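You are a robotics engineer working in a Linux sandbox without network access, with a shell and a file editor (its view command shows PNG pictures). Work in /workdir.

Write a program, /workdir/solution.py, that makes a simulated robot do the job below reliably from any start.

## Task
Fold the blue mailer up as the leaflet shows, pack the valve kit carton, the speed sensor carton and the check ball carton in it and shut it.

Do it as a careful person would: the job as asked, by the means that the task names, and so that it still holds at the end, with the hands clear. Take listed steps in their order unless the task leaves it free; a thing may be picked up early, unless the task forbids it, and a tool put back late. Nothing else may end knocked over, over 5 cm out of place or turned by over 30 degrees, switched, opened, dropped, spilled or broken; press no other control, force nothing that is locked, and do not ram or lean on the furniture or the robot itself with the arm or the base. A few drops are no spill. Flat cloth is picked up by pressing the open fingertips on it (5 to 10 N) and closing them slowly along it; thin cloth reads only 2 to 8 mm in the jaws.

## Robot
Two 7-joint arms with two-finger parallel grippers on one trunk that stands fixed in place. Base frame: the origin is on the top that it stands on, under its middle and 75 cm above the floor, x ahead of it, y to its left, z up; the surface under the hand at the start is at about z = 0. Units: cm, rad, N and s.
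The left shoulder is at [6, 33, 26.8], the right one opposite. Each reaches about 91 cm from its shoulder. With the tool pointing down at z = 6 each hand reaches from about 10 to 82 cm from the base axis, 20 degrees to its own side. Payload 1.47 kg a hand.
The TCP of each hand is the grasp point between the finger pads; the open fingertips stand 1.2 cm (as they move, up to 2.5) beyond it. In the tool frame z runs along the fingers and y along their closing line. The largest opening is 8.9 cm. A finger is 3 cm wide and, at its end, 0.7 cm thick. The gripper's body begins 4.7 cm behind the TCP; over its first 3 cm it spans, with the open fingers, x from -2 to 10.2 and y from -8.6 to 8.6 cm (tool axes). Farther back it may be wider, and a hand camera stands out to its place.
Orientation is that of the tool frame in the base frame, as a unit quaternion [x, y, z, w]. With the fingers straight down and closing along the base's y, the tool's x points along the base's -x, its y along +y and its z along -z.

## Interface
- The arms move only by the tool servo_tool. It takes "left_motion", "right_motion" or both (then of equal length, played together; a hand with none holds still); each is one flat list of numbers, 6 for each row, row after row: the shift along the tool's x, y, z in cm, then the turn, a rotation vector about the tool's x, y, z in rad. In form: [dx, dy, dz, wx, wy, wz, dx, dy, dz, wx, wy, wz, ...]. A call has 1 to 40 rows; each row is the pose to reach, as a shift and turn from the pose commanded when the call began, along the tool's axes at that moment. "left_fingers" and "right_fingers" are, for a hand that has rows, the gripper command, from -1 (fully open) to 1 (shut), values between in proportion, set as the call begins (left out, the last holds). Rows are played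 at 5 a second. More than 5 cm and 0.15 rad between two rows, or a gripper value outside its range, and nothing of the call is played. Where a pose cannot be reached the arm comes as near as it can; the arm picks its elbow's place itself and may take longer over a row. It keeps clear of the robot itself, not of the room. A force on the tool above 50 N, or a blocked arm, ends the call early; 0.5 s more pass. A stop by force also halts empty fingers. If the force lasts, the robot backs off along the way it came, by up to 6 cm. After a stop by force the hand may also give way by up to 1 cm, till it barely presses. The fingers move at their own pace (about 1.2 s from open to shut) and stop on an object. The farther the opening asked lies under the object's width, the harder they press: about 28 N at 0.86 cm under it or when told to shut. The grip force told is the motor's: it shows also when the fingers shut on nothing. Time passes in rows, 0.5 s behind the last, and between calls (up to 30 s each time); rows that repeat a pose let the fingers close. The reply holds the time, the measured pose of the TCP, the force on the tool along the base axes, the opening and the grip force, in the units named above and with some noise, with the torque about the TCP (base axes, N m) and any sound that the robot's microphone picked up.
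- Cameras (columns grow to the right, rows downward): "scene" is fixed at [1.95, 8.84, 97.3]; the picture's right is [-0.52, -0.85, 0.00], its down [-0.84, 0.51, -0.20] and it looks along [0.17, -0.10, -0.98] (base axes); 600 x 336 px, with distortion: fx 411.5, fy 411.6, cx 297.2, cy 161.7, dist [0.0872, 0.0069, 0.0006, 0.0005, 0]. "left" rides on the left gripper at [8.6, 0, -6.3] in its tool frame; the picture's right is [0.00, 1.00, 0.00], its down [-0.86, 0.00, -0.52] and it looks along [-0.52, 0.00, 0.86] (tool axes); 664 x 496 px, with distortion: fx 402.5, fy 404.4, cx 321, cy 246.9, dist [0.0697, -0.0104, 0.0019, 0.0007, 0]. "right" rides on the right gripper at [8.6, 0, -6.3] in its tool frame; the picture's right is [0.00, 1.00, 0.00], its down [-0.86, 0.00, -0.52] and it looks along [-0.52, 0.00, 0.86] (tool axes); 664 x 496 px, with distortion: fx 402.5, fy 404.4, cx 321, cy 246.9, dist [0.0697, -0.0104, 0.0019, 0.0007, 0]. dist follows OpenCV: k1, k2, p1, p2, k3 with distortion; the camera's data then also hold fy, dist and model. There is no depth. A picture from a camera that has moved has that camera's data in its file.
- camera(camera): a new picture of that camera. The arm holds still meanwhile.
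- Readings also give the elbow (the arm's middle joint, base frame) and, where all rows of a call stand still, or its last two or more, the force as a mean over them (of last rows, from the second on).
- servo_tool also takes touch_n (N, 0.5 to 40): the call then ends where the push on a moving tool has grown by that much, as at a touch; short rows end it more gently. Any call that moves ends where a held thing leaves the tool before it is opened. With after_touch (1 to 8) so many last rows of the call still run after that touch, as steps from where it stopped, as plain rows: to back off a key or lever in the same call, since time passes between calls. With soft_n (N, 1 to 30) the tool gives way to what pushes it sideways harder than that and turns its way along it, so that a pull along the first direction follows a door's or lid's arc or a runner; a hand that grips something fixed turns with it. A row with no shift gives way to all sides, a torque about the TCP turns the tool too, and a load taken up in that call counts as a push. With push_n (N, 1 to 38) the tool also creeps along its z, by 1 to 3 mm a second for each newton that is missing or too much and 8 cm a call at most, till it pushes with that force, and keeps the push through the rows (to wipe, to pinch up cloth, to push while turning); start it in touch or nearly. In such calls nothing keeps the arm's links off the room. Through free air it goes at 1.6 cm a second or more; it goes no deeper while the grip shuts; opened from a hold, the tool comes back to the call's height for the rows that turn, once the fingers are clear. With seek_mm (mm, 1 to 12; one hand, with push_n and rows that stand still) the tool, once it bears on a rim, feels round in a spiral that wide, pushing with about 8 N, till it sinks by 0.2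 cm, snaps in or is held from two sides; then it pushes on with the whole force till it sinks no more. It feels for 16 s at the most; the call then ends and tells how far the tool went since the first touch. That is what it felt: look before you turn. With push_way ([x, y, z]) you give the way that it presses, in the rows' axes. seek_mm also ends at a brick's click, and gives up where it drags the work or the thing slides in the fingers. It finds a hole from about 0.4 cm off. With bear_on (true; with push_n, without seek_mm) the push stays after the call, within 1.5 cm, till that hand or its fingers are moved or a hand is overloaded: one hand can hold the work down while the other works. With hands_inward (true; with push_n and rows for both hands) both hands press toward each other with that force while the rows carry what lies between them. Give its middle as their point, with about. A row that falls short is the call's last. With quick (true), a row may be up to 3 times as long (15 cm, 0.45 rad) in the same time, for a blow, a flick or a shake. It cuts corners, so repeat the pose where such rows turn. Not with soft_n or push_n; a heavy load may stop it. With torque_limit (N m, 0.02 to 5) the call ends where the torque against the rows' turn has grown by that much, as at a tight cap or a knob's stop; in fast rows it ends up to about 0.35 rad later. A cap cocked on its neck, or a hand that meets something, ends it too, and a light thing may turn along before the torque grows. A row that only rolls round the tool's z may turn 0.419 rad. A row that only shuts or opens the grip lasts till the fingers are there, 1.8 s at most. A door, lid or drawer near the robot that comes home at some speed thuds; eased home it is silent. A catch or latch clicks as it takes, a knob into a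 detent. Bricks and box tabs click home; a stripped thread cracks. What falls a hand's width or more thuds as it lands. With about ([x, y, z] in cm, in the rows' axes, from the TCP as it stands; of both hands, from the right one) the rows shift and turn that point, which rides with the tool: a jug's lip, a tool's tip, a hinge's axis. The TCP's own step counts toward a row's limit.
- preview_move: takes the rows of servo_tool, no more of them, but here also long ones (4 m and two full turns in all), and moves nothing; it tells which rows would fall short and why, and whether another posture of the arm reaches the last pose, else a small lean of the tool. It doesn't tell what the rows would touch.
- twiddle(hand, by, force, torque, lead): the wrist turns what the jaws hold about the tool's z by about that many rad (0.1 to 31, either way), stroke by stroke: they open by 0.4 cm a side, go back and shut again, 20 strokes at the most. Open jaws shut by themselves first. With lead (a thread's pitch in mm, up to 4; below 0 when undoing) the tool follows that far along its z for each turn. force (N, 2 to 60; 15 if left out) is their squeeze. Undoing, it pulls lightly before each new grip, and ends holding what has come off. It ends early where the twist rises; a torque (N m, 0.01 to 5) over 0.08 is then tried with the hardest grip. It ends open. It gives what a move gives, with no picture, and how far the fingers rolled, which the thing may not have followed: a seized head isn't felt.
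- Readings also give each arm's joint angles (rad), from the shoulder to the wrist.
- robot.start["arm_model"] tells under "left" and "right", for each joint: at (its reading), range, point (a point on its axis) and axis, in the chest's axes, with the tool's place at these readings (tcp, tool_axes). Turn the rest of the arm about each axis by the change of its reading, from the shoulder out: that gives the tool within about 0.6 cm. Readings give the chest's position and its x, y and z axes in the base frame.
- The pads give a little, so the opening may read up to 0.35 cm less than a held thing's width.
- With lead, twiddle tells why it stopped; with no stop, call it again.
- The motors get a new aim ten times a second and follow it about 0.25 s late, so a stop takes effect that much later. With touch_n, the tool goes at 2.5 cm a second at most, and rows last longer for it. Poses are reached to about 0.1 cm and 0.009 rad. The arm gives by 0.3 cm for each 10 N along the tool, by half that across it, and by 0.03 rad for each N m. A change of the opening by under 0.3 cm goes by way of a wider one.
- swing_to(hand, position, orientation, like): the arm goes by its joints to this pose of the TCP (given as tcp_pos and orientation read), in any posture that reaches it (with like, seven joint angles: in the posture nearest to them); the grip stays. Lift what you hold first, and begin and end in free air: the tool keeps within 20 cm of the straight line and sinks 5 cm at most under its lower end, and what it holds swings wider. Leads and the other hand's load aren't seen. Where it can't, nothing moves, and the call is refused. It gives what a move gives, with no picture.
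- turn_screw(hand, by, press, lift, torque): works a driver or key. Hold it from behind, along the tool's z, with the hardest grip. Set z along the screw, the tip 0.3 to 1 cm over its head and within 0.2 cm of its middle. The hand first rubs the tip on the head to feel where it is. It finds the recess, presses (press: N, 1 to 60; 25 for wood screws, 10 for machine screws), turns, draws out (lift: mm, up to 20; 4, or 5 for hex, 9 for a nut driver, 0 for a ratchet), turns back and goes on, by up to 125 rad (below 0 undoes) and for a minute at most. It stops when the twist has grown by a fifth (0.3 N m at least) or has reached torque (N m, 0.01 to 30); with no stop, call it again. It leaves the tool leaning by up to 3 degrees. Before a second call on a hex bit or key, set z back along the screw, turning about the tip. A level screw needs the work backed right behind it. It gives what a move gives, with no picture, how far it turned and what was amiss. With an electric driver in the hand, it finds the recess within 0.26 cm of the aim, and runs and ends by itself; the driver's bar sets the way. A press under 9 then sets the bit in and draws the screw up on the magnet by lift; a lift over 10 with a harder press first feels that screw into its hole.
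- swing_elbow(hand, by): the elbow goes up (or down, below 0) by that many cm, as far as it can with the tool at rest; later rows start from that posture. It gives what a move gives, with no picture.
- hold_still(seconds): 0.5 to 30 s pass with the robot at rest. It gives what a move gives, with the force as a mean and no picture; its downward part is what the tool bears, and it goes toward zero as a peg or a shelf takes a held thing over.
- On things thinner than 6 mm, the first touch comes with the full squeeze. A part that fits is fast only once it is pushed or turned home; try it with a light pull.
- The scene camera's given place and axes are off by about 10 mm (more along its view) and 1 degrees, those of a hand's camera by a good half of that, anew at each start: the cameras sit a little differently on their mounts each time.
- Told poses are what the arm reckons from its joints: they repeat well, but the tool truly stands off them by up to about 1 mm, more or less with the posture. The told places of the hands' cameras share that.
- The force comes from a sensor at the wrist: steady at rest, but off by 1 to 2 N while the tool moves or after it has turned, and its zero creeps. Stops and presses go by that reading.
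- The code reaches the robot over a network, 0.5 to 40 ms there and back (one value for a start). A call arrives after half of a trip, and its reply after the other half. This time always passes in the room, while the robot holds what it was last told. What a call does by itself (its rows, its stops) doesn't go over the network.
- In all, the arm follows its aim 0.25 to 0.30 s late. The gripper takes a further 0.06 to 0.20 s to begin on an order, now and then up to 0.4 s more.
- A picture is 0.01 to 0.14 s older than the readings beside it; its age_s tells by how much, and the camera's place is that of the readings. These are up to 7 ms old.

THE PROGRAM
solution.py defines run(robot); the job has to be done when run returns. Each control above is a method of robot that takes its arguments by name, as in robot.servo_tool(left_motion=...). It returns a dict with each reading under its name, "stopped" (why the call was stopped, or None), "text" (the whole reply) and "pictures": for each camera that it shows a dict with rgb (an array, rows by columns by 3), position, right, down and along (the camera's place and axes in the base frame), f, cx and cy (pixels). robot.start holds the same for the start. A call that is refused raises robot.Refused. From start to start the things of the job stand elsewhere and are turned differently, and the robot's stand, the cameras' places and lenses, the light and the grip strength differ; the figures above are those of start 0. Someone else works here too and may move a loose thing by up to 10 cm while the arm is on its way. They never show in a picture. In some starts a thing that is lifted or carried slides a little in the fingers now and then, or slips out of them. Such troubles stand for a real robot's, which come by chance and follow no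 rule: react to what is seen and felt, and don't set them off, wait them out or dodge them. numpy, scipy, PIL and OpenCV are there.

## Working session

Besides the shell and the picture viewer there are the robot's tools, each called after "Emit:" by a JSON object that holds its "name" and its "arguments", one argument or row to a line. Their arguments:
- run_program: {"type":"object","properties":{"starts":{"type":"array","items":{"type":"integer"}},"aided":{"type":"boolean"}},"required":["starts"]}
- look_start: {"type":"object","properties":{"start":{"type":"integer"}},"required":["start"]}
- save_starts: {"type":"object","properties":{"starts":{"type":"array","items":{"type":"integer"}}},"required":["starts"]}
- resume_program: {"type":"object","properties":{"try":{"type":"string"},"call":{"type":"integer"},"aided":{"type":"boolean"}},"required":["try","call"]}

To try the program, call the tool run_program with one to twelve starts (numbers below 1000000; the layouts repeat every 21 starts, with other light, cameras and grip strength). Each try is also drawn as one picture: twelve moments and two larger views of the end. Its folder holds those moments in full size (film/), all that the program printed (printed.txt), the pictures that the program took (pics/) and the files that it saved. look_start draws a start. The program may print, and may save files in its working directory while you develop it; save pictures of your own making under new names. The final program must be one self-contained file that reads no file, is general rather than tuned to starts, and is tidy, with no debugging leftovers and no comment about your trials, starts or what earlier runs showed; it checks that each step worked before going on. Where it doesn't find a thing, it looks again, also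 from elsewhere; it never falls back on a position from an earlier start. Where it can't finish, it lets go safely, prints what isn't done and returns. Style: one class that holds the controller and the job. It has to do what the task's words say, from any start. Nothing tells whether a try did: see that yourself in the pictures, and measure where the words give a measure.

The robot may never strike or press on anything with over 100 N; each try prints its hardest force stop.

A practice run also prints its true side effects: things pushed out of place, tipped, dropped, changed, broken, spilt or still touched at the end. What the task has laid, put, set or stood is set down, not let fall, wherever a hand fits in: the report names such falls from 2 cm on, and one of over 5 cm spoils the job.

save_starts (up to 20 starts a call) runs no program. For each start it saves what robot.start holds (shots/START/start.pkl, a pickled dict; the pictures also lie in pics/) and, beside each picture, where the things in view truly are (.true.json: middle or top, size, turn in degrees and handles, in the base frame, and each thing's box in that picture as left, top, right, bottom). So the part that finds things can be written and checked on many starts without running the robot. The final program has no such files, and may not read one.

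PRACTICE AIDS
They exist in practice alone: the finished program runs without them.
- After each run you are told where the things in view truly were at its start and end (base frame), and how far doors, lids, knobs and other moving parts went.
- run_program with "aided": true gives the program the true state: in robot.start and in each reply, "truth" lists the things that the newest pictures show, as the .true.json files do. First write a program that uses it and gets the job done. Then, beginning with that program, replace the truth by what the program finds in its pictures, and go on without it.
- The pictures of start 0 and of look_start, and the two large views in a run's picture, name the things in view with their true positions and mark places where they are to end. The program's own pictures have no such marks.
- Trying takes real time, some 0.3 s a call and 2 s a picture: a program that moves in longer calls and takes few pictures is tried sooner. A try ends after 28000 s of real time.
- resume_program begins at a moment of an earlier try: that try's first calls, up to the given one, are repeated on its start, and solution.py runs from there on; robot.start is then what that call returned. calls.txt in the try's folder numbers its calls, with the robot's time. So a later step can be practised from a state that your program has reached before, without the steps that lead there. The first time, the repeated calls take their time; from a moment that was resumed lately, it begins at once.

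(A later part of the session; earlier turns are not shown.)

Emit:
{"name": "run_program", "arguments": {
  "starts": [43,44,45,46,47,48,49,50,51,52],
  "aided": true
}}

```text
start 43: the program ran to its end; ended at 444 s after 230 calls; force stops 0; side effects: none; picture: runs/070_start43/film.png
truly, at the start (base frame, cm): blue mailer middle [12.8, 11.1, 0.2], turned -93.0 degrees; valve kit carton middle [35.3, 51.9, 0.9], turned -10.0 degrees; blue mailer inside top [13.2, 11.1, 0.3], turned -93.0 degrees; speed sensor carton middle [9.3, -19.6, 0.9], turned -83.0 degrees; check ball carton middle [17.1, -22.8, 0.8], turned -149.0 degrees; leaflet middle [51.4, 17.5, 13.3], turned -92.0 degrees; blue mailer tuck flap middle [37.7, 9.7, 0.2], turned to 0.0 degrees (shut 90.0, open 0.0); blue mailer right lid wing middle [29.1, -0.4, 0.2], turned to 0.0 degrees (shut 90.0, open 0.0); blue mailer lid middle [29.7, 10.1, 0.2], turned to 0.0 degrees (shut 90.0, open 0.0); blue mailer back wall middle [21.3, 10.6, 0.2], turned to -0.0 degrees (shut 90.0, open 0.0); blue mailer right back ear middle [20.5, -0.8, 0.2], turned to -0.0 degrees (shut 90.0, open 0.0); blue mailer left lid wing middle [30.3, 20.6, 0.2], turned to 0.0 degrees (shut 90.0, open 0.0); blue mailer left back ear middle [21.8, 22.0, 0.2], turned to -0.0 degrees (shut 90.0, open 0.0); blue mailer right outer wall middle [12.1, -1.4, 0.2], turned to 0.0 degrees (shut 90.0, open 0.0); blue mailer right wall top middle [11.9, -4.9, 0.2], turned to -0.0 degrees (shut 90.0, open 0.0); blue mailer right inner wall middle [11.7, -8.3, 0.2], turned to -0.0 degrees (shut 90.0, open 0.0)
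truly, at the end (base frame, cm): blue mailer middle [25.2, 6.4, 0.2], turned -89.0 degrees; valve kit carton middle [35.3, 51.9, 0.9], turned -10.0 degrees; blue mailer inside top [25.6, 6.4, 0.3], turned -89.0 degrees; blue mailer tuck flap middle [34.6, 6.6, 19.3], turned to 4.2 degrees (shut 90.0, open 0.0); blue mailer right lid wing middle [33.3, -4.0, 11.4], turned to 0.1 degrees (shut 90.0, open 0.0); blue mailer lid middle [33.1, 6.6, 11.4], turned to 0.8 degrees (shut 90.0, open 0.0); blue mailer left lid wing middle [32.9, 17.1, 11.4], turned to -0.3 degrees (shut 90.0, open 0.0); blue mailer right back ear middle [29.2, -3.2, 3.6], turned to 73.5 degrees (shut 90.0, open 0.0); blue mailer front wall middle [19.8, 6.3, 3.3], turned to 89.5 degrees (shut 90.0, open 0.0); blue mailer left front ear middle [21.9, 15.8, 3.2], turned to 79.2 degrees (shut 90.0, open 0.0); blue mailer right front ear middle [18.7, -4.7, 3.2], turned to -34.3 degrees (shut 90.0, open 0.0); blue mailer left back ear middle [28.8, 16.0, 3.6], turned to 76.3 degrees (shut 90.0, open 0.0); blue mailer back wall middle [31.3, 6.5, 3.2], turned to 77.0 degrees (shut 90.0, open 0.0); blue mailer right outer wall middle [25.5, -6.1, 0.2], turned to 0.0 degrees (shut 90.0, open 0.0); blue mailer right wall top middle [25.5, -9.6, 0.2], turned to -0.4 degrees (shut 90.0, open 0.0); blue mailer right inner wall middle [25.6, -13.0, 0.2], turned to 0.3 degrees (shut 90.0, open 0.0)
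truly, parts that move: blue mailer tuck flap turns from 90 (shut) to 0 (open) degrees: 0 at the start, 0 to 89.3 on the way, 4.2 at the end; blue mailer right lid wing turns from 90 (shut) to 0 (open) degrees: 0 at the start, 0 to 0.4 on the way, 0.1 at the end; blue mailer lid turns from 90 (shut) to 0 (open) degrees: 0 at the start, -0.4 to 3.5 on the way, 0.8 at the end; blue mailer back wall turns from 90 (shut) to 0 (open) degrees: -0 at the start, -0.1 to 149.2 on the way, 77 at the end; blue mailer right back ear turns from 90 (shut) to 0 (open) degrees: -0 at the start, -33.3 to 145.8 on the way, 73.5 at the end; blue mailer left lid wing turns from 90 (shut) to 0 (open) degrees: 0 at the start, -0.3 to 0.6 on the way, -0.3 at the end; blue mailer left back ear turns from 90 (shut) to 0 (open) degrees: -0 at the start, -33.3 to 149.4 on the way, 76.3 at the end; blue mailer right outer wall turns from 90 (shut) to 0 (open) degrees: 0 at the start, 0 to 1.4 on the way, 0 at the end
Stopped: stopped in row 5 (right hand): the arm was blocked (arm near the robot's body); the commanded pose is now the measured one. Not done: fold the right ears, fold the right side wall, fold the left side wall, pack the valve kit carton, pack the speed sensor carton, pack the check ball carton, fold the wings and the flap, shut the lid.

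start 44: the program ran to its end; ended at 293 s after 152 calls; force stops 0; side effects: none; picture: runs/070_start44/film.png
truly, at the start (base frame, cm): blue mailer middle [11.5, 16.3, 0.2], turned -101.0 degrees; valve kit carton middle [28.3, 40.2, 0.9], turned 177.0 degrees; blue mailer inside top [11.9, 16.3, 0.3], turned -101.0 degrees; speed sensor carton middle [31.8, -6.4, 0.9], turned -177.0 degrees; check ball carton middle [7.5, -21.1, 0.8], turned 20.0 degrees; leaflet middle [50.9, 8.9, 13.3], turned -86.0 degrees; blue mailer tuck flap middle [36.0, 11.5, 0.2], turned to 0.0 degrees (shut 90.0, open 0.0); blue mailer right lid wing middle [26.1, 2.7, 0.2], turned to 0.0 degrees (shut 90.0, open 0.0); blue mailer lid middle [28.2, 13.1, 0.2], turned to 0.0 degrees (shut 90.0, open 0.0); blue mailer right back ear middle [17.6, 3.6, 0.2], turned to -0.0 degrees (shut 90.0, open 0.0); blue mailer left lid wing middle [30.2, 23.4, 0.2], turned to 0.0 degrees (shut 90.0, open 0.0); blue mailer back wall middle [19.9, 14.7, 0.2], turned to -0.0 degrees (shut 90.0, open 0.0); blue mailer left back ear middle [22.0, 25.9, 0.2], turned to -0.0 degrees (shut 90.0, open 0.0); blue mailer right outer wall middle [9.1, 4.1, 0.2], turned to 0.0 degrees (shut 90.0, open 0.0); blue mailer right wall top middle [8.4, 0.7, 0.2], turned to -0.0 degrees (shut 90.0, open 0.0); blue mailer right inner wall middle [7.8, -2.7, 0.2], turned to -0.0 degrees (shut 90.0, open 0.0)
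truly, at the end (base frame, cm): blue mailer middle [25.1, 1.1, 0.2], turned -91.0 degrees; valve kit carton middle [28.3, 40.2, 0.9], turned 177.0 degrees; blue mailer inside top [25.5, 1.1, 0.3], turned -91.0 degrees; speed sensor carton middle [34.4, -33.4, 0.9], turned -90.0 degrees; check ball carton middle [27.0, -37.9, 0.8], turned -60.0 degrees; blue mailer right lid wing middle [31.4, -9.6, 11.7], turned to 0.4 degrees (shut 90.0, open 0.0); blue mailer tuck flap middle [32.2, 0.9, 19.6], turned to 4.1 degrees (shut 90.0, open 0.0); blue mailer left lid wing middle [31.9, 11.5, 11.7], turned to 0.4 degrees (shut 90.0, open 0.0); blue mailer lid middle [31.7, 0.9, 11.6], turned to 1.4 degrees (shut 90.0, open 0.0); blue mailer right back ear middle [31.1, -10.4, 3.1], turned to -12.1 degrees (shut 90.0, open 0.0); blue mailer right front ear middle [18.4, -10.0, 3.1], turned to -18.7 degrees (shut 90.0, open 0.0); blue mailer right inner wall middle [24.7, -18.3, 0.2], turned to 0.3 degrees (shut 90.0, open 0.0); blue mailer right wall top middle [24.8, -14.9, 0.2], turned to -0.3 degrees (shut 90.0, open 0.0); blue mailer right outer wall middle [24.8, -11.4, 0.2], turned to 0.0 degrees (shut 90.0, open 0.0); blue mailer left front ear middle [18.9, 12.5, 3.1], turned to -18.7 degrees (shut 90.0, open 0.0); blue mailer left back ear middle [31.6, 12.3, 3.1], turned to -12.1 degrees (shut 90.0, open 0.0)
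truly, parts that move: blue mailer tuck flap turns from 90 (shut) to 0 (open) degrees: 0 at the start, 0 to 89.3 on the way, 4.1 at the end; blue mailer right lid wing turns from 90 (shut) to 0 (open) degrees: 0 at the start, 0 to 0.5 on the way, 0.4 at the end; blue mailer lid turns from 90 (shut) to 0 (open) degrees: 0 at the start, -0.4 to 3.6 on the way, 1.4 at the end; blue mailer right back ear turns from 90 (shut) to 0 (open) degrees: -0 at the start, -30.6 to 0.3 on the way, -12.1 at the end; blue mailer left lid wing turns from 90 (shut) to 0 (open) degrees: 0 at the start, 0 to 0.5 on the way, 0.4 at the end; blue mailer back wall turns from 90 (shut) to 0 (open) degrees: -0 at the start, -0.1 to 148.5 on the way, 83.7 at the end; blue mailer left back ear turns from 90 (shut) to 0 (open) degrees: -0 at the start, -30.6 to 0.2 on the way, -12.1 at the end; blue mailer right outer wall turns from 90 (shut) to 0 (open) degrees: 0 at the start, -0.2 to 1.5 on the way, 0 at the end
Stopped: the mailer is not to be found. Not done: fold the back wall, fold the left ears, fold the right ears, fold the right side wall, fold the left side wall, pack the valve kit carton, pack the speed sensor carton, pack the check ball carton, fold the wings and the flap, shut the lid.

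start 45: the program ran to its end; ended at 253 s after 126 calls; force stops 0; side effects: none; picture: runs/070_start45/film.png
truly, at the start (base frame, cm): blue mailer middle [7.4, -16.5, 0.2], turned -98.0 degrees; valve kit carton middle [37.7, 21.1, 0.9], turned 109.0 degrees; blue mailer inside top [7.8, -16.5, 0.3], turned -98.0 degrees; speed sensor carton middle [24.8, -39.0, 0.9], turned -95.0 degrees; check ball carton middle [12.6, -48.0, 0.8], turned 12.0 degrees; leaflet middle [50.1, -7.0, 13.3], turned -93.0 degrees; blue mailer left lid wing middle [25.7, -8.5, 0.2], turned to 0.0 degrees (shut 90.0, open 0.0); blue mailer tuck flap middle [32.1, -20.1, 0.2], turned to 0.0 degrees (shut 90.0, open 0.0); blue mailer lid middle [24.2, -18.9, 0.2], turned to 0.0 degrees (shut 90.0, open 0.0); blue mailer left back ear middle [17.4, -6.4, 0.2], turned to 0.0 degrees (shut 90.0, open 0.0); blue mailer back wall middle [15.9, -17.7, 0.2], turned to -0.0 degrees (shut 90.0, open 0.0)
truly, at the end (base frame, cm): blue mailer middle [24.5, 1.2, 0.2], turned -90.0 degrees; valve kit carton middle [34.4, 33.7, 0.9], turned 90.0 degrees; blue mailer inside top [24.9, 1.2, 0.3], turned -90.0 degrees; speed sensor carton middle [24.8, -39.0, 0.9], turned -95.0 degrees; check ball carton middle [12.6, -48.0, 0.8], turned 12.0 degrees; blue mailer left lid wing middle [36.3, 11.7, 9.8], turned to 0.3 degrees (shut 90.0, open 0.0); blue mailer right lid wing middle [36.2, -9.4, 9.9], turned to 0.9 degrees (shut 90.0, open 0.0); blue mailer tuck flap middle [40.4, 1.1, 16.7], turned to 5.0 degrees (shut 90.0, open 0.0); blue mailer left back ear middle [31.6, 12.5, 2.7], turned to 0.3 degrees (shut 90.0, open 0.0); blue mailer lid middle [36.3,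 1.1, 9.8], turned to 0.9 degrees (shut 90.0, open 0.0); blue mailer left front ear middle [16.4, 12.6, 1.4], turned to 0.3 degrees (shut 90.0, open 0.0); blue mailer right back ear middle [31.6, -10.2, 2.7], turned to 0.0 degrees (shut 90.0, open 0.0); blue mailer right inner wall middle [24.5, -18.2, 0.2], turned to 0.4 degrees (shut 90.0, open 0.0); blue mailer left wall top middle [24.6, 17.2, 0.2], turned to -0.0 degrees (shut 90.0, open 0.0); blue mailer left outer wall middle [24.6, 13.7, 0.2], turned to 0.0 degrees (shut 90.0, open 0.0); blue mailer right wall top middle [24.5, -14.8, 0.2], turned to -0.4 degrees (shut 90.0, open 0.0)
truly, parts that move: blue mailer left lid wing turns from 90 (shut) to 0 (open) degrees: 0 at the start, 0 to 0.3 on the way, 0.3 at the end; blue mailer tuck flap turns from 90 (shut) to 0 (open) degrees: 0 at the start, 0 to 89.2 on the way, 5 at the end; blue mailer lid turns from 90 (shut) to 0 (open) degrees: 0 at the start, -0.4 to 3.4 on the way, 0.9 at the end; blue mailer left back ear turns from 90 (shut) to 0 (open) degrees: 0 at the start, 0 to 0.4 on the way, 0.3 at the end; blue mailer back wall turns from 90 (shut) to 0 (open) degrees: -0 at the start, -0.1 to 59.4 on the way, 56.4 at the end; blue mailer right back ear turns from 90 (shut) to 0 (open) degrees: -0 at the start, -0 to 0.6 on the way, 0 at the end; blue mailer right outer wall turns from 90 (shut) to 0 (open) degrees: 0 at the start, -0.4 to 2 on the way, 0 at the end; blue mailer right inner wall turns from 90 (shut) to 0 (open) degrees: -0 at the start, -0 to 0.7 on the way, 0.4 at the end
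Stopped: the front wall does not stay up. Not done: fold the front wall, fold the back wall, fold the left ears, fold the right ears, fold the right side wall, fold the left side wall, pack the valve kit carton, pack the speed sensor carton, pack the check ball carton, fold the wings and the flap, shut the lid.

start 46: the program ran to its end; ended at 103 s after 83 calls; force stops 0; side effects: none; picture: runs/070_start46/film.png
truly, at the start (base frame, cm): blue mailer middle [11.3, 15.6, 0.2], turned -97.0 degrees; valve kit carton middle [24.6, 45.2, 0.9], turned 72.0 degrees; blue mailer inside top [11.7, 15.5, 0.3], turned -97.0 degrees; speed sensor carton middle [13.0, -15.2, 0.9], turned -73.0 degrees; check ball carton middle [28.3, -10.8, 0.8], turned 61.0 degrees; leaflet middle [51.6, 21.7, 13.3], turned -91.0 degrees; blue mailer tuck flap middle [36.1, 12.6, 0.2], turned to 0.0 degrees (shut 90.0, open 0.0); blue mailer right lid wing middle [26.9, 3.1, 0.2], turned to 0.0 degrees (shut 90.0, open 0.0); blue mailer lid middle [28.1, 13.5, 0.2], turned to 0.0 degrees (shut 90.0, open 0.0); blue mailer left lid wing middle [29.4, 24.0, 0.2], turned to 0.0 degrees (shut 90.0, open 0.0); blue mailer left back ear middle [21.0, 25.9, 0.2], turned to -0.0 degrees (shut 90.0, open 0.0); blue mailer left inner wall middle [13.6, 34.8, 0.2], turned to -0.0 degrees (shut 90.0, open 0.0); blue mailer right back ear middle [18.3, 3.3, 0.2], turned to -0.0 degrees (shut 90.0, open 0.0); blue mailer back wall middle [19.8, 14.5, 0.2], turned to -0.0 degrees (shut 90.0, open 0.0); blue mailer left wall top middle [13.2, 31.4, 0.2], turned to -0.0 degrees (shut 90.0, open 0.0); blue mailer left outer wall middle [12.8, 28.0, 0.2], turned to 0.0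 degrees (shut 90.0, open 0.0)
truly, at the end (base frame, cm): blue mailer middle [11.3, 15.6, 0.2], turned -97.0 degrees; valve kit carton middle [24.6, 45.2, 0.9], turned 72.0 degrees; blue mailer inside top [11.7, 15.5, 0.3], turned -97.0 degrees; speed sensor carton middle [4.1, -17.0, 0.9], turned -79.0 degrees; blue mailer left lid wing middle [29.4, 24.0, 0.2], turned to 0.0 degrees (shut 90.0, open 0.0); blue mailer left back ear middle [21.0, 25.9, 0.2], turned to -0.0 degrees (shut 90.0, open 0.0); leaflet middle [51.6, 21.7, 13.3], turned -91.0 degrees; blue mailer right inner wall middle [9.0, -3.7, 0.2], turned to -0.0 degrees (shut 90.0, open 0.0); blue mailer right wall top middle [9.4, -0.3, 0.2], turned to -0.0 degrees (shut 90.0, open 0.0); blue mailer lid middle [28.1, 13.5, 0.2], turned to 0.0 degrees (shut 90.0, open 0.0); blue mailer left wall top middle [13.2, 31.4, 0.2], turned to -0.0 degrees (shut 90.0, open 0.0); blue mailer left inner wall middle [13.6, 34.8, 0.2], turned to -0.0 degrees (shut 90.0, open 0.0); blue mailer left outer wall middle [12.8, 28.0, 0.2], turned to 0.0 degrees (shut 90.0, open 0.0); blue mailer back wall middle [19.8, 14.5, 0.2], turned to -0.0 degrees (shut 90.0, open 0.0); blue mailer tuck flap middle [36.1, 12.6, 0.2], turned to 0.0 degrees (shut 90.0, open 0.0); blue mailer right outer wall middle [9.8, 3.2, 0.2], turned to 0.0 degrees (shut 90.0, open 0.0)
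truly, parts that move: blue mailer tuck flap turns from 90 (shut) to 0 (open) degrees: 0 at the start, 0 to 0 on the way, 0 at the end; blue mailer right lid wing turns from 90 (shut) to 0 (open) degrees: 0 at the start, 0 to 0 on the way, 0 at the end; blue mailer lid turns from 90 (shut) to 0 (open) degrees: 0 at the start, 0 to 0 on the way, 0 at the end; blue mailer left lid wing turns from 90 (shut) to 0 (open) degrees: 0 at the start, 0 to 0 on the way, 0 at the end; blue mailer left back ear turns from 90 (shut) to 0 (open) degrees: -0 at the start, -0 to -0 on the way, -0 at the end; blue mailer left inner wall turns from 90 (shut) to 0 (open) degrees: -0 at the start, -0 to -0 on the way, -0 at the end; blue mailer right back ear turns from 90 (shut) to 0 (open) degrees: -0 at the start, -0 to -0 on the way, -0 at the end; blue mailer back wall turns from 90 (shut) to 0 (open) degrees: -0 at the start, -0 to -0 on the way, -0 at the end
Stopped: the speed sensor carton could not be moved. Not done: lay the blank out, lift the flap, break the creases, fold the front wall, fold the back wall, fold the left ears, fold the right ears, fold the right side wall, fold the left side wall, pack the valve kit carton, pack the speed sensor carton, pack the check ball carton, fold the wings and the flap, shut the lid.

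start 47: the program ran to its end; ended at 308 s after 147 calls; force stops 0; side effects: none; picture: runs/070_start47/film.png
truly, at the start (base frame, cm): blue mailer middle [12.0, 14.6, 0.2], turned -98.0 degrees; valve kit carton middle [31.0, 44.3, 0.9], turned 118.0 degrees; blue mailer inside top [12.4, 14.5, 0.3], turned -98.0 degrees; speed sensor carton middle [25.7, -13.6, 0.9], turned -97.0 degrees; check ball carton middle [8.6, -13.8, 0.8], turned -161.0 degrees; leaflet middle [50.5, 15.9, 13.3], turned -83.0 degrees; blue mailer tuck flap middle [36.8, 11.1, 0.2], turned to 0.0 degrees (shut 90.0, open 0.0); blue mailer right lid wing middle [27.4, 1.8, 0.2], turned to 0.0 degrees (shut 90.0, open 0.0); blue mailer lid middle [28.8, 12.2, 0.2], turned to 0.0 degrees (shut 90.0, open 0.0); blue mailer left lid wing middle [30.3, 22.7, 0.2], turned to 0.0 degrees (shut 90.0, open 0.0); blue mailer left back ear middle [21.9, 24.7, 0.2], turned to -0.0 degrees (shut 90.0, open 0.0); blue mailer right back ear middle [18.8, 2.2, 0.2], turned to -0.0 degrees (shut 90.0, open 0.0); blue mailer back wall middle [20.5, 13.4, 0.2], turned to -0.0 degrees (shut 90.0, open 0.0); blue mailer left inner wall middle [14.7, 33.8, 0.2], turned to -0.0 degrees (shut 90.0, open 0.0); blue mailer left wall top middle [14.2, 30.4, 0.2], turned to -0.0 degrees (shut 90.0, open 0.0); blue mailer left outer wall middle [13.8, 27.0, 0.2], turned to 0.0 degrees (shut 90.0, open 0.0)
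truly, at the end (base frame, cm): blue mailer middle [24.6, 1.1, 0.2], turned -90.0 degrees; valve kit carton middle [31.0, 44.3, 0.9], turned 118.0 degrees; blue mailer inside top [25.0, 1.1, 0.3], turned -90.0 degrees; speed sensor carton middle [34.4, -33.4, 0.9], turned -91.0 degrees; check ball carton middle [27.0, -38.0, 0.8], turned 120.0 degrees; blue mailer right lid wing middle [36.4, -9.5, 9.7], turned to 0.3 degrees (shut 90.0, open 0.0); blue mailer right back ear middle [31.7, -10.3, 2.6], turned to 0.2 degrees (shut 90.0, open 0.0); blue mailer right inner wall middle [24.6, -18.3, 0.2], turned to 0.3 degrees (shut 90.0, open 0.0); blue mailer right wall top middle [24.6, -14.9, 0.2], turned to -0.4 degrees (shut 90.0, open 0.0); blue mailer tuck flap middle [40.7, 1.1, 16.5], turned to 5.0 degrees (shut 90.0, open 0.0); blue mailer left lid wing middle [36.5, 11.6, 9.7], turned to 0.3 degrees (shut 90.0, open 0.0); blue mailer right outer wall middle [24.6, -11.4, 0.2], turned to 0.0 degrees (shut 90.0, open 0.0); blue mailer right front ear middle [16.4, -10.3, 1.3], turned to 1.2 degrees (shut 90.0, open 0.0); blue mailer lid middle [36.5, 1.1, 9.7], turned to 0.9 degrees (shut 90.0, open 0.0); blue mailer left front ear middle [16.4, 12.5, 1.3], turned to 0.1 degrees (shut 90.0, open 0.0); blue mailer left inner wall middle [24.6, 20.5, 0.2], turned to -0.0 degrees (shut 90.0, open 0.0)
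truly, parts that move: blue mailer tuck flap turns from 90 (shut) to 0 (open) degrees: 0 at the start, -0.1 to 89 on the way, 5 at the end; blue mailer right lid wing turns from 90 (shut) to 0 (open) degrees: 0 at the start, 0 to 0.4 on the way, 0.3 at the end; blue mailer lid turns from 90 (shut) to 0 (open) degrees: 0 at the start, 0 to 4.7 on the way, 0.9 at the end; blue mailer left lid wing turns from 90 (shut) to 0 (open) degrees: 0 at the start, 0 to 0.4 on the way, 0.3 at the end; blue mailer left back ear turns from 90 (shut) to 0 (open) degrees: -0 at the start, -0 to 0.1 on the way, 0.1 at the end; blue mailer right back ear turns from 90 (shut) to 0 (open) degrees: -0 at the start, -0 to 0.3 on the way, 0.2 at the end; blue mailer back wall turns from 90 (shut) to 0 (open) degrees: -0 at the start, -0.1 to 58.9 on the way, 55.5 at the end; blue mailer left inner wall turns from 90 (shut) to 0 (open) degrees: -0 at the start, -0 to -0 on the way, -0 at the end
Stopped: the front wall does not stay up. Not done: fold the front wall, fold the back wall, fold the left ears, fold the right ears, fold the right side wall, fold the left side wall, pack the valve kit carton, pack the speed sensor carton, pack the check ball carton, fold the wings and the flap, shut the lid.

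start 48: the program ran to its end; ended at 423 s after 201 calls; force stops 0; side effects: none; picture: runs/070_start48/film.png
truly, at the start (base frame, cm): blue mailer middle [6.3, 16.8, 0.2], turned -80.0 degrees; valve kit carton middle [35.0, 42.3, 0.9], turned -87.0 degrees; blue mailer inside top [6.7, 16.9, 0.3], turned -80.0 degrees; speed sensor carton middle [15.9, -14.0, 0.9], turned -92.0 degrees; check ball carton middle [37.2, -18.1, 0.8], turned 159.0 degrees; leaflet middle [51.7, 25.2, 13.3], turned -94.0 degrees; blue mailer tuck flap middle [30.9, 21.1, 0.2], turned to 0.0 degrees (shut 90.0, open 0.0); blue mailer right lid wing middle [24.8, 9.3, 0.2], turned to 0.0 degrees (shut 90.0, open 0.0); blue mailer lid middle [23.0, 19.7, 0.2], turned to 0.0 degrees (shut 90.0, open 0.0); blue mailer right back ear middle [16.5, 7.0, 0.2], turned to -0.0 degrees (shut 90.0, open 0.0); blue mailer left lid wing middle [21.2, 30.1, 0.2], turned to 0.0 degrees (shut 90.0, open 0.0); blue mailer back wall middle [14.8, 18.3, 0.2], turned to -0.0 degrees (shut 90.0, open 0.0)
truly, at the end (base frame, cm): blue mailer middle [29.3, 4.7, 0.2], turned -89.0 degrees; valve kit carton middle [35.0, 42.3, 0.9], turned -87.0 degrees; blue mailer inside top [29.7, 4.7, 0.3], turned -89.0 degrees; speed sensor carton middle [27.1, -36.8, 0.9], turned 120.0 degrees; check ball carton middle [34.5, -33.6, 0.8], turned 30.0 degrees; blue mailer tuck flap middle [37.4, 4.8, 19.5], turned to 4.0 degrees (shut 90.0, open 0.0); blue mailer left lid wing middle [36.3, 15.3, 11.6], turned to 0.2 degrees (shut 90.0, open 0.0); blue mailer right lid wing middle [36.6, -5.8, 11.6], turned to 0.4 degrees (shut 90.0, open 0.0); blue mailer lid middle [36.4,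 4.8, 11.6], turned to 0.4 degrees (shut 90.0, open 0.0); blue mailer right inner wall middle [29.5, -6.0, 7.2], turned to 60.8 degrees (shut 90.0, open 0.0); blue mailer right wall top middle [29.5, -8.7, 5.3], turned to 40.2 degrees (shut 90.0, open 0.0); blue mailer left back ear middle [32.8, 14.3, 3.5], turned to 75.9 degrees (shut 90.0, open 0.0); blue mailer right back ear middle [33.0, -4.7, 3.5], turned to 79.2 degrees (shut 90.0, open 0.0); blue mailer left front ear middle [25.9, 14.1, 3.4], turned to 78.6 degrees (shut 90.0, open 0.0); blue mailer right front ear middle [26.1, -4.7, 3.4], turned to 81.7 degrees (shut 90.0, open 0.0); blue mailer right outer wall middle [29.5, -6.7, 2.6], turned to 49.7 degrees (shut 90.0, open 0.0)
truly, parts that move: blue mailer tuck flap turns from 90 (shut) to 0 (open) degrees: 0 at the start, 0 to 89.2 on the way, 4 at the end; blue mailer right lid wing turns from 90 (shut) to 0 (open) degrees: 0 at the start, 0 to 0.9 on the way, 0.4 at the end; blue mailer lid turns from 90 (shut) to 0 (open) degrees: 0 at the start, -0.6 to 3.4 on the way, 0.4 at the end; blue mailer right back ear turns from 90 (shut) to 0 (open) degrees: -0 at the start, -29.8 to 146.4 on the way, 79.2 at the end; blue mailer left lid wing turns from 90 (shut) to 0 (open) degrees: 0 at the start, 0 to 0.7 on the way, 0.2 at the end; blue mailer back wall turns from 90 (shut) to 0 (open) degrees: -0 at the start, -0 to 148.4 on the way, 81.4 at the end; blue mailer left back ear turns from 90 (shut) to 0 (open) degrees: -0 at the start, -29.8 to 147.2 on the way, 75.9 at the end; blue mailer left inner wall turns from 90 (shut) to 0 (open) degrees: -0 at the start, -0 to -0 on the way, -0 at the end
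Stopped: the tabs of the right side wall did not click home. Not done: fold the right side wall, fold the left side wall, pack the valve kit carton, pack the speed sensor carton, pack the check ball carton, fold the wings and the flap, shut the lid.

start 49: the program ran to its end; ended at 242 s after 121 calls; force stops 0; side effects: none; picture: runs/070_start49/film.png
truly, at the start (base frame, cm): blue mailer middle [9.5, 15.9, 0.2], turned -95.0 degrees; blue mailer inside top [9.9, 15.9, 0.3], turned -95.0 degrees; speed sensor carton middle [22.1, -14.0, 0.9], turned 170.0 degrees; check ball carton middle [1.0, -13.1, 0.8], turned -116.0 degrees; leaflet middle [50.9, 19.8, 13.3], turned -95.0 degrees; blue mailer tuck flap middle [34.4, 13.7, 0.2], turned to 0.0 degrees (shut 90.0, open 0.0); blue mailer right lid wing middle [25.4, 3.9, 0.2], turned to 0.0 degrees (shut 90.0, open 0.0); blue mailer lid middle [26.4, 14.4, 0.2], turned to 0.0 degrees (shut 90.0, open 0.0); blue mailer right back ear middle [16.9, 3.8, 0.2], turned to -0.0 degrees (shut 90.0, open 0.0); blue mailer left lid wing middle [27.3, 24.9, 0.2], turned to 0.0 degrees (shut 90.0, open 0.0); blue mailer back wall middle [18.0, 15.1, 0.2], turned to -0.0 degrees (shut 90.0, open 0.0); blue mailer left back ear middle [18.9, 26.5, 0.2], turned to -0.0 degrees (shut 90.0, open 0.0); blue mailer left inner wall middle [11.2, 35.2, 0.2], turned to -0.0 degrees (shut 90.0, open 0.0); blue mailer right outer wall middle [8.4, 3.5, 0.2], turned to 0.0 degrees (shut 90.0, open 0.0); blue mailer right wall top middle [8.1, 0.0, 0.2], turned to -0.0 degrees (shut 90.0, open 0.0); blue mailer right inner wall middle [7.8, -3.4, 0.2], turned to -0.0 degrees (shut 90.0, open 0.0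)
truly, at the end (base frame, cm): blue mailer middle [25.0, 1.1, 0.2], turned -90.0 degrees; blue mailer inside top [25.4, 1.1, 0.3], turned -90.0 degrees; speed sensor carton middle [34.4, -33.7, 0.9], turned 90.0 degrees; check ball carton middle [27.0, -38.0, 0.8], turned 120.0 degrees; blue mailer right lid wing middle [36.6, -9.5, 9.8], turned to 1.2 degrees (shut 90.0, open 0.0); blue mailer right front ear middle [18.1, -9.8, 3.2], turned to -34.4 degrees (shut 90.0, open 0.0); blue mailer right back ear middle [32.0, -10.3, 2.7], turned to 0.3 degrees (shut 90.0, open 0.0); blue mailer right inner wall middle [24.8, -18.3, 0.2], turned to 0.3 degrees (shut 90.0, open 0.0); blue mailer right wall top middle [24.8, -14.9, 0.2], turned to -0.4 degrees (shut 90.0, open 0.0); blue mailer tuck flap middle [40.9, 1.0, 16.7], turned to 5.1 degrees (shut 90.0, open 0.0); blue mailer left lid wing middle [36.8, 11.5, 9.8], turned to 0.1 degrees (shut 90.0, open 0.0); blue mailer right outer wall middle [24.9, -11.4, 0.2], turned to 0.0 degrees (shut 90.0, open 0.0); blue mailer left front ear middle [18.3, 12.1, 3.2], turned to -34.4 degrees (shut 90.0, open 0.0); blue mailer lid middle [36.7, 1.0, 9.8], turned to 1.0 degrees (shut 90.0, open 0.0); blue mailer left inner wall middle [25.2, 20.5, 0.2], turned to 0.0 degrees (shut 90.0, open 0.0); blue mailer left wall top middle [25.1, 17.1, 0.2], turned to 0.0 degrees (shut 90.0, open 0.0)
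truly, parts that move: blue mailer tuck flap turns from 90 (shut) to 0 (open) degrees: 0 at the start, 0 to 89.3 on the way, 5.1 at the end; blue mailer right lid wing turns from 90 (shut) to 0 (open) degrees: 0 at the start, 0 to 1.4 on the way, 1.2 at the end; blue mailer lid turns from 90 (shut) to 0 (open) degrees: 0 at the start, -0.4 to 3.4 on the way, 1 at the end; blue mailer right back ear turns from 90 (shut) to 0 (open) degrees: -0 at the start, -0 to 0.3 on the way, 0.3 at the end; blue mailer left lid wing turns from 90 (shut) to 0 (open) degrees: 0 at the start, 0 to 0.1 on the way, 0.1 at the end; blue mailer back wall turns from 90 (shut) to 0 (open) degrees: -0 at the start, -0.1 to 59.3 on the way, 56.2 at the end; blue mailer left back ear turns from 90 (shut) to 0 (open) degrees: -0 at the start, -0 to 0.2 on the way, 0.2 at the end; blue mailer left inner wall turns from 90 (shut) to 0 (open) degrees: -0 at the start, -0 to -0 on the way, 0 at the end
Stopped: the mailer is not to be found. Not done: fold the front wall, fold the back wall, fold the left ears, fold the right ears, fold the right side wall, fold the left side wall, pack the valve kit carton, pack the speed sensor carton, pack the check ball carton, fold the wings and the flap, shut the lid.

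start 50: the program ran to its end; ended at 801 s after 425 calls; force stops 0; side effects: none; picture: runs/070_start50/film.png
truly, at the start (base frame, cm): blue mailer middle [5.9, -16.9, 0.2], turned -78.0 degrees; valve kit carton middle [25.3, 8.0, 0.9], turned 21.0 degrees; blue mailer inside top [6.3, -16.9, 0.3], turned -78.0 degrees; check ball carton middle [28.2, -38.7, 0.8], turned -108.0 degrees; leaflet middle [49.6, -12.9, 13.3], turned -96.0 degrees; blue mailer tuck flap middle [30.4, -11.9, 0.2], turned to 0.0 degrees (shut 90.0, open 0.0); blue mailer right lid wing middle [24.6, -23.8, 0.2], turned to 0.0 degrees (shut 90.0, open 0.0); blue mailer lid middle [22.5, -13.5, 0.2], turned to 0.0 degrees (shut 90.0, open 0.0); blue mailer left lid wing middle [20.4, -3.2, 0.2], turned to 0.0 degrees (shut 90.0, open 0.0); blue mailer right back ear middle [16.4, -26.4, 0.2], turned to -0.0 degrees (shut 90.0, open 0.0); blue mailer right inner wall middle [9.8, -36.0, 0.2], turned to -0.0 degrees (shut 90.0, open 0.0); blue mailer right outer wall middle [8.4, -29.2, 0.2], turned to 0.0 degrees (shut 90.0, open 0.0)
truly, at the end (base frame, cm): blue mailer middle [25.3, -0.5, 0.2], turned -91.0 degrees; valve kit carton middle [25.6, 5.2, 1.2], turned 179.0 degrees; speed sensor carton middle [25.5, -6.0, 1.2], turned -1.0 degrees; check ball carton middle [25.6, -0.3, 1.1], turned -1.0 degrees; blue mailer tuck flap middle [20.3, -0.4, 13.0], turned to 57.6 degrees (shut 90.0, open 0.0); blue mailer left lid wing middle [25.4, 7.3, 8.4], turned to 100.1 degrees (shut 90.0, open 0.0); blue mailer left wall top middle [25.5, 8.5, 6.5], turned to 81.5 degrees (shut 90.0, open 0.0); blue mailer lid middle [26.8, -0.5, 10.1], turned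 to 45.0 degrees (shut 90.0, open 0.0); blue mailer left inner wall middle [25.5, 8.1, 3.5], turned to 97.8 degrees (shut 90.0, open 0.0); blue mailer left outer wall middle [25.5, 8.8, 3.3], turned to 89.6 degrees (shut 90.0, open 0.0); blue mailer right lid wing middle [25.1, -8.2, 8.5], turned to 102.8 degrees (shut 90.0, open 0.0); blue mailer right wall top middle [25.2, -9.5, 6.5], turned to 80.7 degrees (shut 90.0, open 0.0); blue mailer front wall middle [19.9, -0.4, 3.3], turned to 89.8 degrees (shut 90.0, open 0.0); blue mailer right outer wall middle [25.2, -9.9, 3.3], turned to 89.6 degrees (shut 90.0, open 0.0); blue mailer back wall middle [30.7, -0.6, 3.3], turned to 91.2 degrees (shut 90.0, open 0.0); leaflet middle [50.3, -12.5, 13.3], turned -92.0 degrees
truly, parts that move: blue mailer tuck flap turns from 90 (shut) to 0 (open) degrees: 0 at the start, -12.8 to 98.3 on the way, 57.6 at the end; blue mailer right lid wing turns from 90 (shut) to 0 (open) degrees: 0 at the start, 0 to 172 on the way, 102.8 at the end; blue mailer lid turns from 90 (shut) to 0 (open) degrees: 0 at the start, -0.5 to 79 on the way, 45 at the end; blue mailer left lid wing turns from 90 (shut) to 0 (open) degrees: 0 at the start, 0 to 172 on the way, 100.1 at the end; blue mailer right back ear turns from 90 (shut) to 0 (open) degrees: -0 at the start, -28.3 to 146.8 on the way, 89.5 at the end; blue mailer right inner wall turns from 90 (shut) to 0 (open) degrees: -0 at the start, -0 to 110.1 on the way, 98.5 at the end; blue mailer right outer wall turns from 90 (shut) to 0 (open) degrees: 0 at the start, -0.1 to 90.4 on the way, 89.6 at the end; blue mailer back wall turns from 90 (shut) to 0 (open) degrees: -0 at the start, -0.1 to 148 on the way, 91.2 at the end
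Stopped: the mailer is not to be found. Not done: shut the lid.

start 51: the program ran to its end; ended at 747 s after 379 calls; force stops 0; side effects: none; picture: runs/070_start51/film.png
truly, at the start (base frame, cm): blue mailer middle [12.7, -15.6, 0.2], turned -80.0 degrees; valve kit carton middle [20.2, 16.1, 0.9], turned 125.0 degrees; blue mailer inside top [13.1, -15.5, 0.3], turned -80.0 degrees; speed sensor carton middle [31.6, -39.7, 0.9], turned 7.0 degrees; check ball carton middle [26.2, -32.6, 0.8], turned 164.0 degrees; leaflet middle [51.4, -7.9, 13.3], turned -94.0 degrees; blue mailer tuck flap middle [37.3, -11.2, 0.2], turned to 0.0 degrees (shut 90.0, open 0.0); blue mailer left lid wing middle [27.5, -2.3, 0.2], turned to 0.0 degrees (shut 90.0, open 0.0); blue mailer lid middle [29.4, -12.6, 0.2], turned to 0.0 degrees (shut 90.0, open 0.0); blue mailer right lid wing middle [31.2, -23.0, 0.2], turned to 0.0 degrees (shut 90.0, open 0.0); blue mailer left back ear middle [19.0, -2.9, 0.2], turned to -0.0 degrees (shut 90.0, open 0.0); blue mailer back wall middle [21.1, -14.1, 0.2], turned to -0.0 degrees (shut 90.0, open 0.0); blue mailer right inner wall middle [16.1, -34.7, 0.2], turned to -0.0 degrees (shut 90.0, open 0.0); blue mailer right back ear middle [23.0, -25.3, 0.2], turned to -0.0 degrees (shut 90.0, open 0.0); blue mailer right wall top middle [15.5, -31.3, 0.2], turned to -0.0 degrees (shut 90.0, open 0.0); blue mailer right outer wall middle [14.9, -27.9, 0.2], turned to 0.0 degrees (shut 90.0, open 0.0)
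truly, at the end (base frame, cm): blue mailer middle [25.0, -0.3, 0.2], turned -94.0 degrees; valve kit carton middle [25.7, 5.1, 1.2], turned -4.0 degrees; speed sensor carton middle [24.8, -5.8, 1.2], turned 176.0 degrees; check ball carton middle [25.3, -0.3, 1.1], turned -3.0 degrees; blue mailer tuck flap middle [20.0, 0.0, 13.0], turned to 59.7 degrees (shut 90.0, open 0.0); blue mailer left lid wing middle [25.3, 7.4, 8.5], turned to 100.4 degrees (shut 90.0, open 0.0); blue mailer left wall top middle [25.5, 8.7, 6.5], turned to 80.9 degrees (shut 90.0, open 0.0); blue mailer lid middle [26.5, -0.4, 10.1], turned to 44.8 degrees (shut 90.0, open 0.0); blue mailer left inner wall middle [25.5, 8.3, 3.5], turned to 98.3 degrees (shut 90.0, open 0.0); blue mailer left outer wall middle [25.5, 9.0, 3.3], turned to 89.6 degrees (shut 90.0, open 0.0); blue mailer right lid wing middle [24.4, -8.0, 8.5], turned to 102.8 degrees (shut 90.0, open 0.0); blue mailer right wall top middle [24.4, -9.4, 6.5], turned to 80.7 degrees (shut 90.0, open 0.0); blue mailer front wall middle [19.6, 0.0, 3.3], turned to 90.1 degrees (shut 90.0, open 0.0); blue mailer right outer wall middle [24.4, -9.7, 3.3], turned to 89.6 degrees (shut 90.0, open 0.0); blue mailer right inner wall middle [24.4, -9.0, 3.5], turned to 98.5 degrees (shut 90.0, open 0.0); blue mailer back wall middle [30.3, -0.7, 3.3], turned to 91.2 degrees (shut 90.0, open 0.0)
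truly, parts that move: blue mailer tuck flap turns from 90 (shut) to 0 (open) degrees: 0 at the start, 0 to 101.9 on the way, 59.7 at the end; blue mailer left lid wing turns from 90 (shut) to 0 (open) degrees: 0 at the start, 0 to 172 on the way, 100.4 at the end; blue mailer lid turns from 90 (shut) to 0 (open) degrees: 0 at the start, -1.6 to 79.1 on the way, 44.8 at the end; blue mailer right lid wing turns from 90 (shut) to 0 (open) degrees: 0 at the start, 0 to 172 on the way, 102.8 at the end; blue mailer left back ear turns from 90 (shut) to 0 (open) degrees: -0 at the start, -28.9 to 146.8 on the way, 89.5 at the end; blue mailer back wall turns from 90 (shut) to 0 (open) degrees: -0 at the start, -0.1 to 148 on the way, 91.2 at the end; blue mailer right inner wall turns from 90 (shut) to 0 (open) degrees: -0 at the start, -0 to 104.3 on the way, 98.5 at the end; blue mailer right back ear turns from 90 (shut) to 0 (open) degrees: -0 at the start, -28.9 to 147.5 on the way, 89.5 at the end
Stopped: the mailer is not to be found. Not done: shut the lid.

start 52: the program ran to its end; ended at 83 s after 39 calls; force stops 1, the hardest at 50 N; side effects: none; picture: runs/070_start52/film.png
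truly, at the start (base frame, cm): blue mailer middle [9.3, -16.0, 0.2], turned -101.0 degrees; valve kit carton middle [29.0, 18.9, 0.9], turned -112.0 degrees; blue mailer inside top [9.7, -16.1, 0.3], turned -101.0 degrees; speed sensor carton middle [33.0, -44.5, 0.9], turned 6.0 degrees; check ball carton middle [40.2, -33.7, 0.8], turned 141.0 degrees; leaflet middle [50.0, 5.3, 13.3], turned -85.0 degrees; blue mailer tuck flap middle [33.9, -20.6, 0.2], turned to 0.0 degrees (shut 90.0, open 0.0); blue mailer left lid wing middle [27.9, -8.8, 0.2], turned to 0.0 degrees (shut 90.0, open 0.0); blue mailer lid middle [26.0, -19.2, 0.2], turned to 0.0 degrees (shut 90.0, open 0.0); blue mailer right lid wing middle [24.1, -29.5, 0.2], turned to 0.0 degrees (shut 90.0, open 0.0); blue mailer left back ear middle [19.7, -6.4, 0.2], turned to 0.0 degrees (shut 90.0, open 0.0); blue mailer back wall middle [17.8, -17.6, 0.2], turned to -0.0 degrees (shut 90.0, open 0.0); blue mailer right back ear middle [15.5, -28.8, 0.2], turned to -0.0 degrees (shut 90.0, open 0.0); blue mailer left outer wall middle [11.6, -3.7, 0.2], turned to 0.0 degrees (shut 90.0, open 0.0); blue mailer left wall top middle [12.3, -0.3, 0.2], turned to -0.0 degrees (shut 90.0, open 0.0); blue mailer left inner wall middle [12.9, 3.1, 0.2], turned to -0.0 degrees (shut 90.0, open 0.0)
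truly, at the end (base frame, cm): blue mailer middle [7.7, 2.1, 0.2], turned -92.0 degrees; valve kit carton middle [34.4, 33.5, 0.9], turned -90.0 degrees; blue mailer inside top [8.1, 2.1, 0.3], turned -92.0 degrees; speed sensor carton middle [33.0, -44.5, 0.9], turned 6.0 degrees; check ball carton middle [40.2, -33.7, 0.8], turned 141.0 degrees; leaflet middle [50.0, 5.3, 13.3], turned -85.0 degrees; blue mailer right lid wing middle [24.3, -8.9, 0.2], turned to 0.1 degrees (shut 90.0, open 0.0); blue mailer left lid wing middle [25.0, 12.1, 0.2], turned to 0.2 degrees (shut 90.0, open 0.0); blue mailer tuck flap middle [32.6, 1.4, 0.2], turned to 0.0 degrees (shut 90.0, open 0.0); blue mailer lid middle [24.6, 1.6, 0.2], turned to -0.0 degrees (shut 90.0, open 0.0); blue mailer right back ear middle [15.8, -9.5, 0.2], turned to 0.2 degrees (shut 90.0, open 0.0); blue mailer left back ear middle [16.4, 13.2, 0.2], turned to 0.3 degrees (shut 90.0, open 0.0); blue mailer back wall middle [16.3, 1.8, 0.2], turned to 0.0 degrees (shut 90.0, open 0.0); blue mailer right outer wall middle [7.3, -10.4, 0.2], turned to 0.0 degrees (shut 90.0, open 0.0); blue mailer left outer wall middle [8.1, 14.6, 0.2], turned to 0.0 degrees (shut 90.0, open 0.0); blue mailer right wall top middle [7.2, -13.9, 0.2], turned to 0.0 degrees (shut 90.0, open 0.0)
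truly, parts that move: blue mailer tuck flap turns from 90 (shut) to 0 (open) degrees: 0 at the start, 0 to 0 on the way, 0 at the end; blue mailer left lid wing turns from 90 (shut) to 0 (open) degrees: 0 at the start, 0 to 0.2 on the way, 0.2 at the end; blue mailer lid turns from 90 (shut) to 0 (open) degrees: 0 at the start, 0 to 0 on the way, -0 at the end; blue mailer right lid wing turns from 90 (shut) to 0 (open) degrees: 0 at the start, 0 to 0.1 on the way, 0.1 at the end; blue mailer left back ear turns from 90 (shut) to 0 (open) degrees: 0 at the start, 0 to 0.3 on the way, 0.3 at the end; blue mailer back wall turns from 90 (shut) to 0 (open) degrees: -0 at the start, -0 to -0 on the way, 0 at the end; blue mailer right back ear turns from 90 (shut) to 0 (open) degrees: -0 at the start, -0 to 0.2 on the way, 0.2 at the end; blue mailer left outer wall turns from 90 (shut) to 0 (open) degrees: 0 at the start, 0 to 0.1 on the way, 0 at the end
Stopped: stopped in row 23 (right hand): the force on the tool passed its limit at 50 N (the readings are from after the stop); the commanded pose is now the measured one. Not done: lay the blank out, lift the flap, break the creases, fold the front wall, fold the back wall, fold the left ears, fold the right ears, fold the right side wall, fold the left side wall, pack the valve kit carton, pack the speed sensor carton, pack the check ball carton, fold the wings and the flap, shut the lid.
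```

```bash
cd /workdir; dev/s
```

```text
## runs/070_start43  7 fold the right ears call 214 t 407.6 14:39:58 | end 443.7 14:41:31
  226 fold_ear:1009<fold_ears:1020 r [ 1.25 -9.7   1.7 ] F [ 0.  0. -1.] g 0.0   stopped in row 5 (right hand): the arm was blocked (arm near the robot's body); the comma
!!!!! Trouble("stopped in row 5 (right hand): the arm was blocked (arm near the robot's body); the commanded pose is now the measured one") 
## runs/070_start44  5 fold the back wall call 136 t 256.3 14:33:54 | end 293.2 14:35:14
* 143 locate FAILED (130, 35) [25.12  1.15 -1.13] err [0.04 0.06] front 85, back 83?, lid 1/1?, flap 5/4?, Lfe -19/-19, Lbe -13/-12, Rfe -32/-19?, Rbe -13/-12
* 145 locate FAILED (131, 60) [25.12  1.15 -1.13] err [0.03 0.02] front 85/84, back 83/84?, lid 1/1?, flap 5/4?, Lfe -19, Lbe -13, Rfe -32/-19?, Rbe -13/-12
* 147 locate FAILED (150, 56) [25.12  1.15 -1.13] err [0.03 0.02] front 85/84, back 83/84?, lid 1/1?, flap 5/4?, Lfe -19, Lbe -13, Rfe -32/-19?, Rbe -13/-12
!!!!! Trouble('the mailer is not to be found') 
## runs/070_start45  4 fold the front wall call 88 t 165.9 14:31:44 | end 253.5 14:34:12
* 108 locate FAILED (105, 55) [24.47  1.24 -0.01] err [-0.03  0.07] front 89, back 57/56?, lid 1?, flap 5?, Lfe -32/0, Rfe -32/1
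* 110 locate FAILED (110, 73) [24.47  1.24 -0.01] err [-0.03  0.07] front 89/24, back 57/56?, lid 1/1?, flap 5/5?, Lfe -32, Rfe -32/1
!!!!! Trouble('the front wall does not stay up') 
## runs/070_start46  1 lay the blank out call 10 t 17.1 14:27:42 | end 103.5 14:30:12
!!!!! Trouble('the speed sensor carton could not be moved') 
## runs/070_start47  4 fold the front wall call 101 t 206.2 14:33:00 | end 308.3 14:36:21
* 112 locate FAILED (103, 67) [24.57  1.28  0.15] err [0.04 0.18] front 89, back 56/56?, lid 0?, flap 5?, Lfe -32/0, Rfe -32/1
* 114 locate FAILED (132, 92) [24.57  1.28  0.15] err [0.02 0.18] front 89/22, back 56/56?, lid 0/1?, flap 5/5?, Lfe -32, Rfe -32/1
* 125 locate FAILED (110, 66) [24.61  1.33  0.12] err [0.01 0.23] front 89/22, back 56/56?, lid 1?, flap 4, Lfe -32, Rfe -32/1
* 127 locate FAILED (132, 82) [24.61  1.33  0.12] err [0.01 0.23] front 89/22, back 56/56?, lid 1/1?, flap 4/5, Lfe -32, Rfe -32/1
* 138 locate FAILED (112, 65) [24.6   1.33  0.11] err [0.01 0.23] front 89/22, back 56/56?, lid 1?, flap 4, Lfe -32, Rfe -32/1
* 140 locate FAILED (132, 87) [24.6   1.33  0.11] err [0.01 0.23] front 89/22, back 56/56?, lid 1/1?, flap 4/5, Lfe -32, Rfe -32/1
## runs/070_start48  8 fold the right side wall call 161 t 330.6 14:37:12 | end 423.1 14:41:11
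!!!!! Trouble('the tabs of the right side wall did not click home') 
## runs/070_start49  4 fold the front wall call 101 t 203.0 14:33:10 | end 242.3 14:34:26
* 112 locate FAILED (37, 128) [24.59  1.09  0.29] err [-0.41 -0.08] front 89/90, back 58?, lid -0?, flap 5?, Lfe -32/-34, Rfe -32/-34
* 114 locate FAILED (58, 154) [24.59  1.09  0.29] err [-0.36 -0.04] front 89/90, back 58/56?, lid -0/1?, flap 5/5?, Lfe -32/-34, Rfe -32/-34
* 116 locate FAILED (73, 135) [24.59  1.09  0.29] err [-0.36 -0.04] front 89/90, back 58/56?, lid -0/1?, flap 5/5?, Lfe -32/-34, Rfe -32/-34
!!!!! Trouble('the mailer is not to be found') 
## runs/070_start50  14 shut the lid call 405 t 778.9 14:53:52 | end 800.6 14:54:27
* 360 locate FAILED (108, 29) [24.89 -0.09  1.15] err [0.15 0.08] front 92/91, back 89/91?, lid -3/8?, flap 5?, Lfe 86/90, Lbe 85, Lwing 40/18, Louter 91, Lstrip 81?, Lin
* 383 locate FAILED (50, 27) [25.06 -0.73  0.95] err [ 0.07 -0.33] front 90/90, back 92/91?, lid 5/3?, flap 5?, Lfe 84, Lbe 85/90, Lwing 91/100, Louter 93/90, Lstrip 81/8
* 417 locate FAILED (47, 70) [24.8  -0.32 -0.55] err [-0.54  0.18] front 91/90, back 90/91?, lid 90/45?, flap 89/58?, Lfe 84/90?, Lbe 85?, Lwing 93/100?, Louter 90/90?, L
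* 419 locate FAILED (42, 68) [24.8  -0.32 -0.55] err [-0.54  0.18] front 91/90, back 90/91?, lid 90/45?, flap 89/58?, Lfe 84/90?, Lbe 85?, Lwing 93/100?, Louter 90/90?, L
* 421 locate FAILED (37, 72) [24.8  -0.32 -0.55] err [-0.55  0.18] front 91, back 90?, lid 90/45?, flap 89/58?, Lfe 84/90?, Lbe 85?, Lwing 93/100?, Louter 90/90?, Lstrip 
!!!!! Trouble('the mailer is not to be found') 
## runs/070_start51  14 shut the lid call 357 t 724.2 14:51:33 | end 746.5 14:52:11
* 242 locate FAILED (128, 38) [25.  0.  0.] err [0.17 0.  ] front 88/87, back 86/85?, lid -2/0?, flap 5/4?, Lfe 90, Lbe 90, Louter 90, Lstrip 82/81?, Linner 98, Rfe 90/90
* 371 locate FAILED (25, 100) [24.46 -0.07 -3.18] err [-0.55  0.23] front 91/90, back 90/91?, lid 90/45?, flap 89/60?, Lfe 85/90?, Lbe 85?, Lwing 91/100?, Louter 90/90?, 
* 373 locate FAILED (33, 79) [24.46 -0.07 -3.18] err [-0.55  0.23] front 91/90, back 90/91?, lid 90/45?, flap 89/60?, Lfe 85/90?, Lbe 85?, Lwing 91/100?, Louter 90/90?, L
* 375 locate FAILED (27, 82) [24.46 -0.07 -3.18] err [-0.5   0.25] front 91, back 90?, lid 90/45?, flap 89/60?, Lfe 85/90?, Lbe 85?, Lwing 91/100?, Louter 90/90?, Lstrip 
!!!!! Trouble('the mailer is not to be found') 
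## runs/070_start52  1 lay the blank out call 13 t 28.1 14:27:19 | end 82.7 14:29:07
  35 carry_blank:823<lay_out_blank:832 l [17.6  30.57  0.14] F [-1. -1.  0.] g 0.0   stopped in row 23 (right hand): the force on the tool passed its limit at 50 N (the r
  35 carry_blank:823<lay_out_blank:832 r [20.48 12.07  0.03] F [-0.  0.  1.] g 0.0   stopped in row 23 (right hand): the force on the tool passed its limit at 50 N (the r
!!!!! Trouble('stopped in row 23 (right hand): the force on the tool passed its limit at 50 N (the readings are from after the stop); the commanded pose is now the measur
```

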